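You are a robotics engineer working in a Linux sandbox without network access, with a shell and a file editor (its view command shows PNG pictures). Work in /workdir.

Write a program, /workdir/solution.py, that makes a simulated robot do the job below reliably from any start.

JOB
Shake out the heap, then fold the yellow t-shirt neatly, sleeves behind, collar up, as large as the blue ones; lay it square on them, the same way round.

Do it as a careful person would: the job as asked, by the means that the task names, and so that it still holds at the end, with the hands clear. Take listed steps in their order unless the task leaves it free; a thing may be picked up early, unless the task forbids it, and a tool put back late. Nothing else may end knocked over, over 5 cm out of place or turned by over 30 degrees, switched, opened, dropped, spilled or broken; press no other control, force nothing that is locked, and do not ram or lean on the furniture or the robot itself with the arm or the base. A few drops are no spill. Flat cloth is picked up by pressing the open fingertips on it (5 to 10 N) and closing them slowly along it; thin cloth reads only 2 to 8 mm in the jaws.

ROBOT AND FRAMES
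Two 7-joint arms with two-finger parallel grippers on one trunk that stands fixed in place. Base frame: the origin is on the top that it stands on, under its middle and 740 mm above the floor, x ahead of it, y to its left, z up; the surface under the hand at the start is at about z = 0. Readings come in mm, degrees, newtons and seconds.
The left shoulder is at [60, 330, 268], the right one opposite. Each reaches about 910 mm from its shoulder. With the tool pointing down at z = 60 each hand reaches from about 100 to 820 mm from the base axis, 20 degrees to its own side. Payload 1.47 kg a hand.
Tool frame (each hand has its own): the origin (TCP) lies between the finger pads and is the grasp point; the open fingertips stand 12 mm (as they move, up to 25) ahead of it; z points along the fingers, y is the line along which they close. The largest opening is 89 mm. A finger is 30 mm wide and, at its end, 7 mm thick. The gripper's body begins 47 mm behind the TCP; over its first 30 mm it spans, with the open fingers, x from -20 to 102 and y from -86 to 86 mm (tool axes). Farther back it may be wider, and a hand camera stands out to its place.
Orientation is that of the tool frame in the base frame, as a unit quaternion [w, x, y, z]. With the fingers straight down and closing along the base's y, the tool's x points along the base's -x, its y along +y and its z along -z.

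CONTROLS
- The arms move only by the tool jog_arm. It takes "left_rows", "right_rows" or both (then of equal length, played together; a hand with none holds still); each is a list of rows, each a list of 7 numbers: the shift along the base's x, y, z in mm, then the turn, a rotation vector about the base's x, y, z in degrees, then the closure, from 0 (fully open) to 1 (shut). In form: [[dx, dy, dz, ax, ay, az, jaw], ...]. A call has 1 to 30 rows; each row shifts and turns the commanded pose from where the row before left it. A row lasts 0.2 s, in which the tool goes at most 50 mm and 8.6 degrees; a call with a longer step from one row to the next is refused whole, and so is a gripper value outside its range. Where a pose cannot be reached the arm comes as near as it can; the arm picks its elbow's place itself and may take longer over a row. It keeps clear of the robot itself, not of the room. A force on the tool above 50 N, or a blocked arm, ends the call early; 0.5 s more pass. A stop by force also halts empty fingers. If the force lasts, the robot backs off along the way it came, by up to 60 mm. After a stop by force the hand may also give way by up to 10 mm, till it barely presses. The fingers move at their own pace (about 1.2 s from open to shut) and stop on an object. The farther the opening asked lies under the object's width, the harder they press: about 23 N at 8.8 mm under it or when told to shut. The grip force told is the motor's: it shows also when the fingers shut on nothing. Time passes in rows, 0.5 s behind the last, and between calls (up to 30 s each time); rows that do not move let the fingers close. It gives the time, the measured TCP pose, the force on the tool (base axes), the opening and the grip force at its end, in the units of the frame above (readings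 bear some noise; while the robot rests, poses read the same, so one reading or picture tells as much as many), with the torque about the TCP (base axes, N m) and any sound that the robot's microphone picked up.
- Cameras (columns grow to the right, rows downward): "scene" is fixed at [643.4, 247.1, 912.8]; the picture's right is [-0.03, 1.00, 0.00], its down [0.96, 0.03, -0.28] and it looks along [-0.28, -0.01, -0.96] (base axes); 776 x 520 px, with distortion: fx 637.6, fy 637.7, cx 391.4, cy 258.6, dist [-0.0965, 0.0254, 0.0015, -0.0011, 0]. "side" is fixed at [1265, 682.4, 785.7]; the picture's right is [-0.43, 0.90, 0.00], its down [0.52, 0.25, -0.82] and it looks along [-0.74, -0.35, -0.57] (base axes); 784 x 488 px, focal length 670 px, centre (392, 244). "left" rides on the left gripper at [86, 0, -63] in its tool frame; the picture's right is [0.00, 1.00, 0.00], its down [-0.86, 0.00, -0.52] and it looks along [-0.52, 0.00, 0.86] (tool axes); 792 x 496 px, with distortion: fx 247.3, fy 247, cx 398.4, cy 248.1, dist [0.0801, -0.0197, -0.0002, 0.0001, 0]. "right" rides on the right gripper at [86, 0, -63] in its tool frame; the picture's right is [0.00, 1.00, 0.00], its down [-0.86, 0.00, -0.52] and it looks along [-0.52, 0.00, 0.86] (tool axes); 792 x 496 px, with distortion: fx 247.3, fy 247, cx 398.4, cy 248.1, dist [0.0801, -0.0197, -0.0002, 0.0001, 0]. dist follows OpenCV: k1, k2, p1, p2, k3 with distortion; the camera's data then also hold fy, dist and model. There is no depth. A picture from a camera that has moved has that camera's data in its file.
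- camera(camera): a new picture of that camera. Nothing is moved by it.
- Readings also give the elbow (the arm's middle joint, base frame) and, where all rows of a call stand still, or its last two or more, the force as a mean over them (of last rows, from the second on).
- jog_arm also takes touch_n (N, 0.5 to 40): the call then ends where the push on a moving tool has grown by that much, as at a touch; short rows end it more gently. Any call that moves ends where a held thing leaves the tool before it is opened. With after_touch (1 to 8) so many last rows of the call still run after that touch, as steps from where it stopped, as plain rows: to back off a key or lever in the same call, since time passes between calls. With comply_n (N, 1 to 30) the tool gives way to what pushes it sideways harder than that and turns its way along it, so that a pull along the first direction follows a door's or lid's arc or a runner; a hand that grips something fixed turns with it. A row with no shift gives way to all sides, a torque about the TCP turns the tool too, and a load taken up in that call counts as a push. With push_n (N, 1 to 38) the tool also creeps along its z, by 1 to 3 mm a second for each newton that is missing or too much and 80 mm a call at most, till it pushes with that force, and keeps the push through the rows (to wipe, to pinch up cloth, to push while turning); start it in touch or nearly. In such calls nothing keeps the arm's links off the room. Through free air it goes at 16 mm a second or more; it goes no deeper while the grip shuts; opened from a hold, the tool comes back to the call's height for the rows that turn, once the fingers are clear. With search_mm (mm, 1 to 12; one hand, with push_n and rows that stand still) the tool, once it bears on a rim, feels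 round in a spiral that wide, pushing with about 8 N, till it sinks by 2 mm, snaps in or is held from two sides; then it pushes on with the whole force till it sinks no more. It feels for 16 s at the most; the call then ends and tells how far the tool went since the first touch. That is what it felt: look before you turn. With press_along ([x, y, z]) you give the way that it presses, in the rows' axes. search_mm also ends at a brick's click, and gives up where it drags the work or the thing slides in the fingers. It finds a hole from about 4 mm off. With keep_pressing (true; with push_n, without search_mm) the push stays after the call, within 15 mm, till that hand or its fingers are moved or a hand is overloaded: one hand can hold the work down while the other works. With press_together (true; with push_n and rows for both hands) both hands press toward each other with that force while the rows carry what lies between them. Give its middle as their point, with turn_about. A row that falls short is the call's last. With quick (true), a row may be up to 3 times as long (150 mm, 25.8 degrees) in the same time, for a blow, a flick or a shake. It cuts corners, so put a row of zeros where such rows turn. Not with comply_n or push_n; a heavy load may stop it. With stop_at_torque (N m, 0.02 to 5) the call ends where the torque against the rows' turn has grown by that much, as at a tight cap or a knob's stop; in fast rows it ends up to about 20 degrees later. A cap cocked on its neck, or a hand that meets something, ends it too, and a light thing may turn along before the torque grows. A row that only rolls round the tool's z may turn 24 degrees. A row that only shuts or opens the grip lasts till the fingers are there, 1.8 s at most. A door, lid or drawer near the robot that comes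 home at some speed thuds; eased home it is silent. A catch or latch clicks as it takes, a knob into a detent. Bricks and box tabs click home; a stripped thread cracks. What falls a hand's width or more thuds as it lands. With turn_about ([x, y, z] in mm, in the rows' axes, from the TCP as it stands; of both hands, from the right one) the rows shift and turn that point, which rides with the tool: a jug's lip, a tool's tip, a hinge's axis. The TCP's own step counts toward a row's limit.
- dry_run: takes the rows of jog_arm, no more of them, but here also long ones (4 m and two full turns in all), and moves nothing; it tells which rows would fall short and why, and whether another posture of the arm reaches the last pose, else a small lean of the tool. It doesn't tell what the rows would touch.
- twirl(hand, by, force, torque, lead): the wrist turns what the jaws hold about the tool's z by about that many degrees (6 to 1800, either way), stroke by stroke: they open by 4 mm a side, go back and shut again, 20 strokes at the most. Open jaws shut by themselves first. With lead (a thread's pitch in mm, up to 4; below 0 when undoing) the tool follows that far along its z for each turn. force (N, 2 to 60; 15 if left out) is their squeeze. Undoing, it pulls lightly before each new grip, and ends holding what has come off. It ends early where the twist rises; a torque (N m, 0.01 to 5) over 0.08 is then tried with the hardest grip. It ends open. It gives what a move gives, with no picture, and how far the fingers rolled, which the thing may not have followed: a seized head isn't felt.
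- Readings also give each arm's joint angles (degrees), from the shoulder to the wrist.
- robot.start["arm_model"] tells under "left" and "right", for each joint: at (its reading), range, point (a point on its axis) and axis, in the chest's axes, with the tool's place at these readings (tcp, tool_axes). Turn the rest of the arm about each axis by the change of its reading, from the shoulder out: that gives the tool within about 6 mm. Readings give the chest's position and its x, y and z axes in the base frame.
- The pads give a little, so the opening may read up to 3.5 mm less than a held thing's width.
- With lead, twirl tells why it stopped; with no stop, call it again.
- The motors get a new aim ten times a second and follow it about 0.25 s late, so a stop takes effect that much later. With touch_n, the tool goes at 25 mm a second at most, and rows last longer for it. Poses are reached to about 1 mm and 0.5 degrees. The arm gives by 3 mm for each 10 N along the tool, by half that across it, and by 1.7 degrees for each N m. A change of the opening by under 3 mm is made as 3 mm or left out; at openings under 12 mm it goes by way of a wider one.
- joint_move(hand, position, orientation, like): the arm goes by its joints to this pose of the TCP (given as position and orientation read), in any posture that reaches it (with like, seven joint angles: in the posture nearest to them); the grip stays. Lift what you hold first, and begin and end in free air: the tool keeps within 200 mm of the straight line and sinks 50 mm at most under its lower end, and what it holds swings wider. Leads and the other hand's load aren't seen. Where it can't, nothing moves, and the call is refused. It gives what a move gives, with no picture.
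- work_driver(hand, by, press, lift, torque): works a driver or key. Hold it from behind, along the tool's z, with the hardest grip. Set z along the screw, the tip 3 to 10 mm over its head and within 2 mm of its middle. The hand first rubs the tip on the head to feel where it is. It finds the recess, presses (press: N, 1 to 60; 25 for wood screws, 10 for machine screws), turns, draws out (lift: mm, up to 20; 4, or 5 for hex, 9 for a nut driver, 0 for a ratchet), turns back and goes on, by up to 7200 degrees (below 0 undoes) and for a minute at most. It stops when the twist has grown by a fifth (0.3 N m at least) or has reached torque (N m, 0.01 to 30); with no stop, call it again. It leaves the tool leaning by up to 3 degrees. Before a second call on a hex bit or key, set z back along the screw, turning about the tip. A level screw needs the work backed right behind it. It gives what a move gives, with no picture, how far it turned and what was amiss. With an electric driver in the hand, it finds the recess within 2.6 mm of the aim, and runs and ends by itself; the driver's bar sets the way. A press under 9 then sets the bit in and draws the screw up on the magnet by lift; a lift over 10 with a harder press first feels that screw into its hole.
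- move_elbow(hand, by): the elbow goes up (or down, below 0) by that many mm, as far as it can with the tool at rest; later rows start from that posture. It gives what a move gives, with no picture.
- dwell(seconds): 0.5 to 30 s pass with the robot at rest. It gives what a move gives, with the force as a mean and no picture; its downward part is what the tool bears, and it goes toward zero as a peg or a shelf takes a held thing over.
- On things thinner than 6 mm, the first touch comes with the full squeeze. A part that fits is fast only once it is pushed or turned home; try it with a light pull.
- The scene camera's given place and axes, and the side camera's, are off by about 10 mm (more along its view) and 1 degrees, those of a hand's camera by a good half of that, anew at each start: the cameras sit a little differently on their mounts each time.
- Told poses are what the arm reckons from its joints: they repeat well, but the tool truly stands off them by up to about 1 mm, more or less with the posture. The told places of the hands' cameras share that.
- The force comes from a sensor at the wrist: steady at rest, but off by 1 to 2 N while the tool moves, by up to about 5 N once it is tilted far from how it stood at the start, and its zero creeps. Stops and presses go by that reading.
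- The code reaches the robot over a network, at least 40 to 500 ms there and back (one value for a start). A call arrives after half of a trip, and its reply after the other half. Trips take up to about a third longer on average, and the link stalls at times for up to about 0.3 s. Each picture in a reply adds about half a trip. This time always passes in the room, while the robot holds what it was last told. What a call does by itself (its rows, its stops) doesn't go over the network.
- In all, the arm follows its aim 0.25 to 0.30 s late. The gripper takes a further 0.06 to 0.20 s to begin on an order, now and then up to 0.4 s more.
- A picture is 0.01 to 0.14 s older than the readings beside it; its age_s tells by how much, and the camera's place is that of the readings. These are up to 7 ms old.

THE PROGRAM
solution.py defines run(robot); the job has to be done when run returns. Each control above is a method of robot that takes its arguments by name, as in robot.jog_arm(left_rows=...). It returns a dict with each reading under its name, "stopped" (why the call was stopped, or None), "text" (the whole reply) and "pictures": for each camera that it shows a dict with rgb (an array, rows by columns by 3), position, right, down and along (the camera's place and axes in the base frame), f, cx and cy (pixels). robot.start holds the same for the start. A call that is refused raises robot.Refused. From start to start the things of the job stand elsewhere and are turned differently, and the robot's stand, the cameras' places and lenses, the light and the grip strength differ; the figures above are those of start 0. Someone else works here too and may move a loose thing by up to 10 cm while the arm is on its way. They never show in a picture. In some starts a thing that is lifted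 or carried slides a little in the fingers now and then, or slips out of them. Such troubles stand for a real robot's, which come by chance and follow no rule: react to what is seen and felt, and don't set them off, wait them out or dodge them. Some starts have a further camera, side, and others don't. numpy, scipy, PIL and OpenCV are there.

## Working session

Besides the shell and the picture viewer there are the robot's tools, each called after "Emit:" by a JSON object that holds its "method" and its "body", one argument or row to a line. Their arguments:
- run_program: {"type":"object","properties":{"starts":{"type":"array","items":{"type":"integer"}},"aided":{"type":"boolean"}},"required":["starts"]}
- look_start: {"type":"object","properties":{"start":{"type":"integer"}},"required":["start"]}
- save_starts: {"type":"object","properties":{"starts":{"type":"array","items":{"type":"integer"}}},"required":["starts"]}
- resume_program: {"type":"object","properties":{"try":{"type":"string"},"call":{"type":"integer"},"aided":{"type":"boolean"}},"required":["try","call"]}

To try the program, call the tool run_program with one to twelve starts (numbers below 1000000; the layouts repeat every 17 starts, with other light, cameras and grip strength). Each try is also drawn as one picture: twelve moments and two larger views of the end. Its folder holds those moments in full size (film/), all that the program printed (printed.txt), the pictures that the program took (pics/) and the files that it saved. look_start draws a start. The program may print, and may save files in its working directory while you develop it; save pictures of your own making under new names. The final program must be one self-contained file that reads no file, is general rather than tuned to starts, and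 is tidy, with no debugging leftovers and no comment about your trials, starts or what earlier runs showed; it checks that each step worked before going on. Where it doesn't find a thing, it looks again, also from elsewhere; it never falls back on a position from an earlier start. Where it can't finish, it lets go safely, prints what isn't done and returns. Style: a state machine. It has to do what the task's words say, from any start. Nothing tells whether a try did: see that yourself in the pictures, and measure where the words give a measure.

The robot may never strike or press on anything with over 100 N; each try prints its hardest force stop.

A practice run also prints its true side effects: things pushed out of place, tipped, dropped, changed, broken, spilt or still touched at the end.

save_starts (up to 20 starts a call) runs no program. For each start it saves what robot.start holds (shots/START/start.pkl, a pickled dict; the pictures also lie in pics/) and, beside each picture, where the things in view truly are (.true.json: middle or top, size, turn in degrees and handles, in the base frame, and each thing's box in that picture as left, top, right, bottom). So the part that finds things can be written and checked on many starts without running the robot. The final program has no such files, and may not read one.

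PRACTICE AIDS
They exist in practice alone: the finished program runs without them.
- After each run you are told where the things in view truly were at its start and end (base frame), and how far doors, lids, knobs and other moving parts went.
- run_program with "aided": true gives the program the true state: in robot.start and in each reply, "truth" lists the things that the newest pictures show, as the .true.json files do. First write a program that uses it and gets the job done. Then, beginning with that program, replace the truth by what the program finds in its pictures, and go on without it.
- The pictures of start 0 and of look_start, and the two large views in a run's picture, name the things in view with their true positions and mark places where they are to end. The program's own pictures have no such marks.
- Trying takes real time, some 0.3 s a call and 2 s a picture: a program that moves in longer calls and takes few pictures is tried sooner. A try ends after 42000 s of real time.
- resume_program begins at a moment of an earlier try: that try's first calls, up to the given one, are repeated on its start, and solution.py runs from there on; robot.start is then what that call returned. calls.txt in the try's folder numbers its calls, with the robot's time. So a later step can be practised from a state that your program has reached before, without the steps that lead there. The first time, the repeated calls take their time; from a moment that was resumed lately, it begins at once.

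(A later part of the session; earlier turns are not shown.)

```bash
cd /workdir && cat dev/hooks.py dev/b1.py dev/aid.py dev/mock.py dev/mock0.py dev/spots.py dev/build.py dev/lib.py; cat /tmp/t3.py; cat solution.py
```

```text
"""the program with logging and chart pictures"""
import sys; sys.path.insert(0,'/workdir/dev')
import lib,traceback
from lib import *
from aid import Logged,chart_picture
QUIET=False; import os; lib.MOST_HANDLINGS=int(os.environ.get("MOST",36))
class Watch(Job):
    def __init__(s,robot):
        super().__init__(robot); s.k=0; s.robot=robot; print('room',bearing(s.room.axes[0]).round(),round(s.room.end),round(s.room.wall))
    def save(s,tag,lines=(),marks=(),half=330,height=4,centre=None):
        c=Chart(s.outline.centre if centre is None else centre,half,s.views,s.room,height,step=1.5); im=chart_picture(c,s.outline,marks); n=len(im)-1
        px=lambda p:(n-c.index(p)[...,::-1]).round().astype('i4')
        for l in lines:
            if len(l)==4: cv2.polylines(im,[px(l)],True,(255,255,0),1)
            else:
                for p in px(l): cv2.circle(im,tuple(map(int,p)),1,(255,255,0),-1)
        s.k+=1; cv2.putText(im,f'{s.k} {tag}',(4,16),0,.55,(255,255,255),2); cv2.imwrite(f'c{s.k:02d}.jpg',im)
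        pickle.dump((tag,s.outline.grid.origin,s.outline.grid.step,np.packbits(s.outline.mask),s.outline.mask.shape,getattr(s.robot,'yellow',None)),open('seen.pkl','ab'))
    def truth(s):
        t=getattr(s.robot,'yellow',None)
        if not t: return ''
        if 'own_corners' not in t: return str(t)
        H1,H2,S1,S2=np.array(t['own_corners']); return 'TRUE open %s top %s cross %.0f'%(t['lies_open'],t['top_z'],np.cross(H1-H2,np.array(t['neck'])-H2)[2]/1000)
    def find_pile(s):
        r=super().find_pile(); p=s.room.pile; print('  PILE',p.origin,round(p.angle,1),p.size); return r
    def inspect(s):
        s.spread=None
        try: return super().inspect()
        finally:
            p=s.spread
            if p:
                print('  SEE %d area %.0f open %d flat %d face %d'%(s.k+1,s.outline.area,p.open,p.flat,p.face),np.array(getattr(p,'flaws',[]))*10,'contrast %.3f'%getattr(p,'contrast',0),p.frame and (p.frame.origin[:2].round().tolist(),round(p.frame.angle%360)),s.truth(),flush=True)
    def plan_shake(s):
        t=time.time(); r=grips,hold,spot,courses=super().plan_shake(); name=([k for k,v in HOLDS.items() if v is hold]+['one'])[0]
        print('  HOLD',name,{h[0]:g.middle[:2].round().tolist() for h,g in grips.items()},'spot',spot.origin[:2].round(),round(spot.angle),'top',round(list(courses.values())[0].positions[4,2]),'strain',[round(float(c.strain),1) for c in courses.values()],'%.0fs'%(time.time()-t),flush=True)
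        s.save(name+' face%d'%s.spread.face,[s.spread.frame.at(pattern())] if s.spread.frame else [],[(h[0],g.middle) for h,g in grips.items()]); return r
    def next_fold(s):
        before=dict(s.folds); r=super().next_fold(); print('  FOLDS',{k:round(v) for k,v in s.folds.items()},r.name,s.edges.round().tolist() if r is State.FOLD_SIDE else '',s.truth())
        for side in before: print('    profile',side,side_profile(s.outline,s.frame,side)[1][::3].astype(int))
        s.save(r.name,[s.frame.at(pattern(before))],[('e',p) for p in s.frame.at(s.edges*[s.side,1])] if r is State.FOLD_SIDE else [],height=6); return r
    def check_packet(s):
        r=super().check_packet(); p=s.room.pile; b=s.packet
        print('  PACKET at',p.local(b.origin),'turn %.1f'%wrap(b.angle-p.angle),'size',b.size,'want',s.size,'misfit %.0f'%s.carrier.misfit(b),{k:round(float(v),2) for k,v in packet_flaws(s.outline,s.views,b,s.size,s.room.ground(b.origin)+PACKET_HEIGHT).items()},'pile',p.origin[:2],round(p.angle,1),s.truth(),flush=True)
        s.save(r.name,[b.corners(),p.corners()],half=230,height=10); return r
    def plan_carry(s,packet):
        goal,plan=r=super().plan_carry(packet); print('  CARRY',{h[0]:c.positions[[1,-3],:2].round().tolist() for h,c in plan[1].items()},'to misfit %.0f'%s.carrier.misfit(goal)); return r
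def run(robot):
    try: Watch(robot if QUIET else Logged(robot)).run()
    except Exception: traceback.print_exc(file=sys.stdout)
"""first real batch: lenient, with extra pictures"""
import sys; sys.path.insert(0,'/workdir/dev')
import lib,hooks,traceback
from lib import *
from aid import Logged
CAP=8000
class B1(hooks.Watch):
    def __init__(s,robot):
        super().__init__(robot); s.t0=time.time(); s.cam='side' if 'side' in robot.start['pictures'] else 'scene'
        try: print('DRY',robot.r.dry_run(left_rows=[[0,0,20,0,0,0,0],[1500,0,0,0,0,0,0]]))
        except Exception as e: print('DRY',repr(e))
        h=s.handler; let_go=h.let_go; stretch=h.stretch
        def lg(courses):
            s.body.look(s.cam); let_go(courses)
        def st(courses,key):
            stretch(courses,key); s.body.look(s.cam)
        h.let_go=lg; h.stretch=st
    def take(s,grips,courses,height=None):
        if time.time()-s.t0>CAP+(1500 if height else 0): raise Unfinished('time cap')
        super().take(grips,courses,height)
        if height: s.body.look(list(courses)[0])
    def inspect(s):
        S=lib.Spread
        def spread(o,v,slack):
            p=S(o,v,1+.12*len(s.holds))
            if p.flat and len(s.holds)>=3: p.face=1
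            return p
        lib.Spread=spread
        try: return super().inspect()
        finally: lib.Spread=S
    def next_fold(s):
        before=dict(s.folds); r=super().next_fold()
        if r is State.SHAKE_OUT:
            print('  LENIENT')
            todo=[x for x in(1,-1) if x not in before]
            s.folds={x:s.folds.get(x,s.size[0]/2) for x in(1,-1)}
            if not todo: return State.FOLD_HALF
            s.folds=before; s.side=todo[0]; s.folds[s.side]=s.size[0]/2; s.edges=np.array(((HEM[0],HEM_GRIP),(SLEEVE_TIP[0]-14,SLEEVE_GRIP))); return State.FOLD_SIDE
        return r
    def check_packet(s):
        r=super().check_packet()
        if r is State.SHAKE_OUT and s.drags<4:
            print('  LENIENT'); return State.DONE if s.carrier.misfit(s.packet)<ON_PILE else State.CARRY
        return r
def run(robot):
    try: B1(Logged(robot)).run()
    except Exception: traceback.print_exc(file=sys.stdout)
"""logging wrapper round the robot"""
import sys; sys.path.insert(0,'/workdir/dev')
from lib import *
class Logged:
    def __init__(s,robot):
        s.r=robot; s.start=robot.start; s.Refused=robot.Refused; s.t0=s.tl=time.time(); s.n=0; s.f=open('log.pkl','wb'); s.yellow=None; s.t=0; s.note(robot.start)
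        print('clock',time.strftime('%H:%M:%S'))
    def note(s,r):
        for t in r.get('truth') or []:
            if 'yellow' in t['name']: s.yellow=t
    def __getattr__(s,name):
        def f(**k):
            t=time.time(); think=t-s.tl
            try: r=getattr(s.r,name)(**k)
            except s.Refused as e: print('REFUSED',name,e,flush=True); s.tl=time.time(); raise
            s.n+=1; s.note(r); s.tl=time.time()
            pickle.dump((name,k,{a:b for a,b in r.items() if a!='pictures'}),s.f); s.f.flush()
            dt=(r.get('time') or s.t)-s.t; s.t+=dt; rows=k.get('left_rows') or k.get('right_rows') or []
            print(s.n,name,k.get('camera') or k.get('hand') or len(rows),'push'*('push_n' in k),'| think %.1f real %.0f/%.0f t %.1f(+%.1f)'%(think,s.tl-t,s.tl-s.t0,s.t,dt),r['stopped'] or '',
              *([f"{h[0]}{np.round(r[h+'_position']).astype(int).tolist()} w{r[h+'_width']:.1f} f{norm(np.array(r[h+'_force'])):.0f}" for h in HANDS] if 'left_position' in r else []),
              *(['dq %.0f'%np.abs(np.array(k['like'])-r[k['hand']+'_joint angles']).max()] if name=='joint_move' else []),flush=True)
            return r
        return f
def true_pile(truth):
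    if not any('blue' in t['name'] for t in truth): return Pile([-300,200,0],heading(45),(330,330),41)
    t=max([t for t in truth if 'blue' in t['name']],key=lambda t:t['centre'][2])
    return Pile(t['centre'],heading(t['yaw']+90),t['size'][:2],41)
def chart_picture(chart,outline=None,marks=()):
    im=np.ascontiguousarray(chart.merged(lambda rgb:rgb,0)[...,::-1]); im=np.clip(im*(110/max(np.median(im[chart.source>=0]),1)),0,255).astype('u1')
    if outline is not None: im[tuple(np.round(chart.index(outline.rim)).astype(int).T[::-1])]=(0,0,255)
    im=np.ascontiguousarray(im.transpose(1,0,2)[::-1,::-1]); n=len(im)-1
    for name,p in marks:
        i=chart.index(p); c=(int(n-i[1]),int(n-i[0])); cv2.circle(im,c,3,(255,0,0),-1); cv2.putText(im,name,(c[0]+4,c[1]-4),0,.45,(255,255,255),1)
    return im
"""stand-in robot with the local cloth and drawn pictures"""
import sys; sys.path.insert(0,'/workdir/dev')
import acts,draw,gen,cloth,os
from lib import *
from mock0 import Kin,Refused
from spots import true_pile
def band():
    out=[]
    for front in(0,1):
        im=np.ones((500,560),'u1')
        for s in(1,-1): cv2.polylines(im,[(np.array(cloth.neckline(front))*[s,1]+[280,10]).round().astype('i4')],False,0,1)
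        out.append(1-.25*(cv2.distanceTransform(im,cv2.DIST_L2,5)<14))
    return np.concatenate(out).astype('f4')
BAND=band()
class Mock(Kin):
    def __init__(s,i,seed=0,state='heap',slip=0.):
        super().__init__(i); s.rng=r=np.random.default_rng(seed+i); s.pile=s.room.pile=true_pile(i); s.slip=slip
        s.c=gen.Cloth(16.5,int(r.integers(20)),ell=r.uniform(11,15),mu=r.uniform(.4,.6),mug=.45,th=2.6,soft=.1); acts.heap(s.c,r)
        y=[t for t in s.truth if 'yellow' in t['name']]; at=np.array(y[0]['centre'])*[1,1,0]
        s.c.set(s.c.x[:,:3]-np.r_[s.c.x[:,:2].mean(0),0]+at); s.c.boxes([(s.pile.origin,np.array([s.pile.side,s.pile.up,UP]),[*(s.pile.size/2-12),29],12)])
        s.err={k:(r.normal(size=3)*(6 if k=='scene' else 3.3),spin(r.normal(size=3)*np.radians(.6 if k=='scene' else .33))) for k in('scene',*HANDS)}
        s.held={}; s.lag={}; s.awake=False; s.sq={h:0. for h in HANDS}
    def tip(s,h): return [a[0] for a in s.arms[h].pose(s.q[h][None])]
    def reply(s,stopped=None):
        r=super().reply(stopped); r['truth']=[]
        for h in HANDS:
            p,R=s.tip(h); r[h+'_position']=(p-TIP*R[:,2]).tolist(); r[h+'_width']=max(s.w[h],3.5*(h in s.c.pins))
        return r
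    def step(s,T):
        s.t+=T
        if not s.c.pins and s.c.speed<3 and not s.awake: return
        s.awake=False
        for _ in range(max(int(round(T/.05)),1)):
            for h in s.c.pins:
                p,R=s.tip(h); a=s.lag[h]; a[0]+=(p-a[0])*.38; a[1]+=(a[0]-a[1])*.38; a[2]=spin(.25*turn_between(a[2],R))@a[2]
                s.sq[h]+=(np.clip(1-s.w[h]/s.held[h],0,1)-s.sq[h])*.4
            s.c.advance(.05,{h:(s.lag[h][1],s.lag[h][2],s.sq[h]) for h in s.c.pins})
    def jog_arm(s,left_rows=None,right_rows=None,quick=False,push_n=None,touch_n=None,**k):
        rows={h:np.array(r) for h,r in(('left',left_rows),('right',right_rows)) if r is not None}; n=len(next(iter(rows.values())))
        assert n<=30 and not(quick and push_n); cmd={h:s.tip(h) for h in rows}; stop=None
        def go(h):
            q,m=s.arms[h].follow(s.q[h][None],*cmd[h],4); s.q[h]=q[0]
            if m[0]>10: print('   MOCK miss',h,m)
        if push_n:
            for h in rows:
                p,R=cmd[h]; g=41.*(s.pile.outside(p)<0); z=s.c.layers(p)[0]; p[2]=g+max((z[0]-g)*.45 if len(z) else 0,3); go(h)
                s.c.grab(h,p.copy(),R,s.w[h]); s.held[h]=s.w[h]; s.lag[h]=[p.copy(),p.copy(),R]; s.sq[h]=0.
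        for j in range(n):
            parts=4 if touch_n else 1
            for _ in range(parts):
                for h,r in rows.items():
                    assert norm(r[j,:3])<=50*(1+2*quick) and norm(r[j,3:6])<=8.6*(1+2*quick) and 0<=r[j,6]<=1,r[j]
                    p,R=cmd[h]; R2=spin(np.radians(r[j,3:6])/parts)@R; cmd[h]=[p+r[j,:3]/parts+TIP*(R2-R)[:,2],R2]; go(h); w=89*(1-r[j,6])
                    if h in s.c.pins and (w>s.w[h]+1 and w>20 or cmd[h][0][2]>60 and s.rng.random()<s.slip):
                        s.c.drop(h); s.awake=True
                        if w<5: stop='the held thing left the tool'
                    s.w[h]=w
                s.check('jog'); s.step(.1 if touch_n else .2)
                if touch_n and len(s.c.pins)==2:
                    u=unit(cmd['left'][0]-cmd['right'][0])
                    if acts.tension(s.c,'right')@u-acts.tension(s.c,'left')@u>1.1: stop='touch'
                if stop: break
            if stop: break
        s.step(.5); return s.reply(stop)
    def joint_move(s,hand,position,orientation,like):
        assert not s.c.pins; r=super().joint_move(hand,position,orientation,like); s.c.settle(1.); s.c.speed=0; return r
    def camera(s,camera):
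        p=dict(s.start['pictures'][camera]); p.pop('dist',None); p.pop('fy',None)
        if camera in HANDS:
            P,R=s.tip(camera); ax=CAMERA_AXES@R.T; p.update(position=P+R@CAMERA_PLACE,right=ax[0],down=ax[1],along=ax[2])
        v=View(p); eye=v.position+s.err[camera][0]; H,W=p['rgb'].shape[:2]; u,w=np.meshgrid(np.arange(W),np.arange(H))
        ray=(np.stack([(u-p['cx'])/p['f'],(w-p['cy'])/p['f'],1+0*u],-1)@v.axes@s.err[camera][1]).astype('f4'); ok=ray[...,2]<-.02
        hit=lambda z:eye+ray*((z-eye[2])/np.minimum(ray[...,2:],-.02)); g=hit(0.)
        im=np.where((ok&(s.room.on_table(g)>0))[...,None],[130,120,100],[110,110,110]).astype('f4'); zp=np.full((H,W),-1.)
        for z in(2,14,26,38):
            q=hit(z); m=ok&(s.pile.outside(q)<0); zp[m]=z; im[m]=np.array([70,95,135])*(.8 if z<38 else 1)
        loc=s.pile.local(q)-[0,s.pile.size[1]/2-4]; im[m&(np.abs(norm(loc)-58)<7)]*=.8
        x=s.c.x[:,:3]; pr=eye[:2]+(x[:,:2]-eye[:2])*eye[2]/np.maximum(eye[2]-x[:,2:],20); o=pr.min(0)-10; size=min(int((pr.max(0)-o).max()/2)+10,700)
        z,a,b,_=draw.geometry(s.c,s.c.x,o,2.,size,eye,0.); n=np.abs(b[...,2])/(norm(b[...,:3])+1e-6)
        lum=(.55+.45*n)*cv2.remap(BAND,np.stack([a[...,0]+280,a[...,1]+10+500*(a[...,3]>1.5)],-1).astype('f4'),None,cv2.INTER_LINEAR)
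        m=((g[...,:2]-o)/2).astype('f4'); zc=cv2.remap(z,m,None,cv2.INTER_NEAREST,borderValue=-1); lum=cv2.remap(lum.astype('f4'),m,None,cv2.INTER_LINEAR); m=ok&(zc>0)&(zc>zp-3)
        im[m]=lum[m][:,None]*[150,122,32]; p['rgb']=np.clip(im+s.rng.normal(size=im.shape),0,255).astype('u1'); s.t+=.2
        return dict(stopped=None,text='',pictures={camera:p},truth=[])
if __name__=='__main__':
    import hooks
    for a in sys.argv[1:]:
        i,seed=(list(map(int,a.split(':')))+[0])[:2]; d=f'/tmp/mock/{i}'; os.system(f'rm -rf {d}; mkdir -p {d}'); os.chdir(d); print('=== MOCK',a); t=time.time()
        m=Mock(i,seed,slip=float(os.environ.get('SLIP',0))); hooks.QUIET=True; hooks.run(m); loc=m.pile.local(m.c.x[:,:3].astype(float))
        print('=== END',a,'extent',loc.min(0),loc.max(0),'sim %.0f s, real %.0f s'%(m.t,time.time()-t),flush=True)
"""kinematics-only stand-in for the robot: catches exceptions"""
import sys; sys.path.insert(0,'/workdir/dev')
from lib import *
class Refused(Exception): pass
class Kin:
    Refused=Refused
    def __init__(s,i):
        s.start=start(i); s.arms=arms_of(s.start); s.q={h:np.radians(s.start[h+'_joint angles']) for h in HANDS}; s.w={h:88.8 for h in HANDS}; s.t=0
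        a,e,w=ROOMS[i%17]; s.room=Room(a,e,w); s.pl=Planner(s.arms,s.room); s.minc=999; s.i=i
        th={}
        for f in glob.glob(f'/workdir/shots/{i}/pics/*.true.json'):
            for t in json.load(open(f))['things']: th[(t['name'],t['centre'][2])]=t
        s.truth=s.start['truth']=sorted(th.values(),key=lambda t:(t['name'][0]!='y',-t['centre'][2]))
    def reply(s,stopped=None):
        r=dict(stopped=stopped,text='',time=round(s.t,1),truth=s.truth)
        for h in HANDS:
            p,R=s.arms[h].pose(s.q[h][None]); x,y,z,w=Rotation.from_matrix(R[0]).as_quat()
            r.update({h+'_position':p[0].tolist(),h+'_orientation':[w,x,y,z],h+'_joint angles':np.degrees(s.q[h]).tolist(),h+'_width':max(s.w[h],4),h+'_force':[0,0,0],h+'_gripper_force':0})
        return r
    def check(s,what):
        c=min(s.pl.clearance(h,s.q[h][None],s.arms[other(h)].spheres(s.q[other(h)][None])[0])[0] for h in HANDS)
        if c<10 and c<s.minc-3: print('   MOCK clearance',round(c),what,{h:(round(s.room.gaps(s.arms[h].spheres(s.q[h][None])[0])[4:].min()),int(s.room.gaps(s.arms[h].spheres(s.q[h][None])[0])[4:].argmin()+4),round(s.pl.clearance(h,s.q[h][None])[0]),s.arms[h].pose(s.q[h][None])[0][0].round().tolist()) for h in HANDS})
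        s.minc=c if c<10 else 999
    def jog_arm(s,left_rows=None,right_rows=None,quick=False,**k):
        rows={h:np.array(r) for h,r in(('left',left_rows),('right',right_rows)) if r is not None}
        cmd={h:[a[0] for a in s.arms[h].pose(s.q[h][None])] for h in rows}; n=len(next(iter(rows.values())))
        assert n<=30 and not(quick and 'push_n' in k)
        for j in range(n):
            for h,r in rows.items():
                assert norm(r[j,:3])<=50*(1+2*quick) and norm(r[j,3:6])<=8.6*(1+2*quick) and 0<=r[j,6]<=1,r[j]
                cmd[h]=[cmd[h][0]+r[j,:3],spin(np.radians(r[j,3:6]))@cmd[h][1]]
                q,m=s.arms[h].follow(s.q[h][None],*cmd[h],4); s.q[h]=q[0]; s.w[h]=89*(1-r[j,6])
                if m[0]>10: print('   MOCK miss',h,m)
            s.check('jog')
        s.t+=n*.2+.5; return s.reply()
    def joint_move(s,hand,position,orientation,like):
        a=s.q[hand]; b=np.radians(like)
        for t in np.linspace(0,1,12): s.q[hand]=a+t*(b-a); s.check('jm')
        s.t+=1.5+np.abs(b-a).max()*1.5; return s.reply()
    def dwell(s,seconds): s.t+=seconds; return s.reply()
    def camera(s,camera):
        p=dict(s.start['pictures'][camera])
        if camera in HANDS:
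            P,R=[a[0] for a in s.arms[camera].pose(s.q[camera][None])]; ax=CAMERA_AXES@R.T
            p.update(position=P+R@CAMERA_PLACE,right=ax[0],down=ax[1],along=ax[2])
        v=View(p); im=np.zeros_like(p['rgb']); im[:]=(130,120,100)
        cv2.fillPoly(im,[v.project(np.array(s.truth[0]['corners'])*[1,1,0]).astype('i4')],(150,120,40)); p['rgb']=im
        return dict(stopped=None,text='',pictures={camera:p},truth=s.truth)
import sys; sys.path.insert(0,'/workdir/dev')
from lib import *
from mock0 import Kin
PILES={2:(-211,99,50),3:(-262,231,44),4:(-268,172,38),5:(-237,176,20),6:(-201,173,65),7:(-189,150,49),9:(-164,121,61),10:(-172,147,35),12:(-227,122,50),13:(-271,166,27),16:(-295,261,60),15:(-250,-420,45)}
SIZE=np.array([215.,244.])
def true_pile(i):
    k=Kin(i); b=[t for t in k.truth if 'blue' in t['name']]
    if b and i%17 not in(15,): return Box(b[0]['centre'],b[0]['yaw']+90,(210,233),41.)
    x,y,a=PILES[i%17]; return Box([x,y,0],a,(210,233),41.)
def handler(i):
    k=Kin(i); k.room.pile=true_pile(i); return Handler(Body(k),k.room)
def canvas(h):
    room=h.room; im=np.full((440,440,3),255,'u1'); px=lambda p:np.stack([220-p[...,1]/4.6,240-p[...,0]/4.6],-1).astype('i4')
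    c=np.array([(room.end-a)*room.axes[0]+(room.wall-b)*room.axes[1] for a,b in((0,0),(1430,0),(1430,810),(0,810))]); cv2.fillPoly(im,[px(c)],(190,215,225)); cv2.line(im,px(c[0]),px(c[1]),(0,0,0),3)
    for p in h.planner.posts: cv2.circle(im,px(p),int(p[2]/4.6),(60,60,60),-1)
    cv2.fillPoly(im,[px(room.pile.corners())],(200,140,60)); cv2.circle(im,px(room.pile.at([0,100])),4,(90,40,0),-1); return im,px
def describe(c,full=True):
    if not c: return print('  no course')
    print('  COURSE strain %.1f cost %.1f'%(c.strain,c.cost),len(c.stages),'stages')
    for k in range(c.count*full):
        print('    ',k,*['%s %s yaw %4.0f lean %2.0f to %4.0f |'%(h[0],p.round(),bearing(f[:,0]),np.degrees(np.arccos(-f[2,2])),bearing(f[:,2])) for h,(p,f) in c.poses(k).items()])
def sheet(ims,cols=3):
    while len(ims)%cols: ims.append(ims[0]*0)
    cv2.imwrite('/tmp/m.jpg',np.vstack([np.hstack(ims[i:i+cols]) for i in range(0,len(ims),cols)]))
"""python dev/build.py NET [hooks file] -> solution.py"""
import sys,glob,pickle,base64,textwrap,numpy as np
sys.path.insert(0,'/workdir/dev')
def weights(name):
    import net; P=list(pickle.load(open(f'/workdir/data/{name}.net','rb')).P); P[-1]=P[-1][:,:3]
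    q=np.clip(np.round(np.arcsinh(np.concatenate([p.ravel() for p in P])*20)*24),-127,127).astype('i1'); s=base64.b85encode(q.tobytes(),pad=True).decode()
    open('/workdir/src/z_weights.py','w').write('\n\n# The weights of the network in landmarks(), a byte each.\nWEIGHTS = """\n'+'\n'.join(s[i:i+120] for i in range(0,len(s),120))+'\n"""\n')
if __name__=='__main__':
    if sys.argv[1]!='-': weights(sys.argv[1])
    s=''.join(open(f).read() for f in sorted(glob.glob('/workdir/src/[a-z]_*.py')))
    for f in sys.argv[2:]: s+='\n\n'+open(f).read()
    open('/workdir/solution.py','w').write(s); print(len(s.splitlines()),'lines')
import glob,pickle,json,sys,time
exec(compile(''.join(open(f).read() for f in sorted(glob.glob('/workdir/src/[a-z]_*.py'))),'/tmp/all_src.py','exec'))
open('/tmp/all_src.py','w').write(''.join(open(f).read() for f in sorted(glob.glob('/workdir/src/[a-z]_*.py'))))
np.set_printoptions(precision=1,suppress=True,linewidth=160)
ROOMS={**{i:(45,1032,430) for i in(0,1,8,11)},**{i:(-45,530,545) for i in(3,4,5,12,13,16)},**{i:(-45,622,545) for i in(2,6,7,10)},9:(-45,718,555),14:(135,290,425),15:(45,430,418)}
def start(i): return pickle.load(open(f'/workdir/shots/{i}/start.pkl','rb'))
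def arms_of(s): return {h:Arm(s['arm_model'][h],np.array(s['chest position']),h=='left') for h in HANDS}
def loadview(f):
    p=json.load(open(f.replace('.png','.json'))); p['rgb']=cv2.imread(f)[...,::-1].copy(); return View(p)
def recs(f):
    with open(f,'rb') as fh:
        while True:
            try: yield pickle.load(fh)
            except EOFError: return
import sys; sys.path.insert(0,'/workdir/dev')
from spots import *
ims=[]
for i in map(int,sys.argv[1:]):
    h=handler(i); F=Folder(h,SIZE); C=Carrier(h,SIZE); t=time.time(); S=Spots(h,F,C); print('==',i,'spots %.0fs'%(time.time()-t),'min',S.folding.min().round(1)); im,px=canvas(h)
    for side,col in((1,(0,0,255)),(-1,(0,140,0))):
        c,l=S.best(side); f=l.spot; print('  side',side,'cost %.1f'%c,f.origin[:2].round(),f.angle,l.lift,end=' '); cv2.polylines(im,[px(f.at(pattern()))],True,col,1); t=time.time()
        try:
            folds={}
            for s in(1,-1): cs=F.side(drawn(f.at(pattern(folds))),f,s,107,s<0); folds[s]=107; print([round(float(c.cost)) for c in cs],end=' ')
            c,b=F.half(drawn(f.at(pattern(folds))),f); print(round(c.cost),end=' ')
            for n in range(3):
                cost,c,b=C.plan(drawn(b.corners()),b); print('carry',len(c.hands),c.count,'%.0f/%.0f strain %.1f misfit %.0f'%(cost,c.cost,c.strain,C.misfit(b)),end=' ')
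                if C.misfit(b)<10: break
        except NoWay as e: print(e,end=' ')
        print('%.0fs'%(time.time()-t),flush=True)
    cv2.putText(im,str(i),(5,20),0,.7,(0,0,0),2); ims.append(im)
sheet(ims)
import sys; sys.path.insert(0,'/workdir/dev')
from lab import run
```

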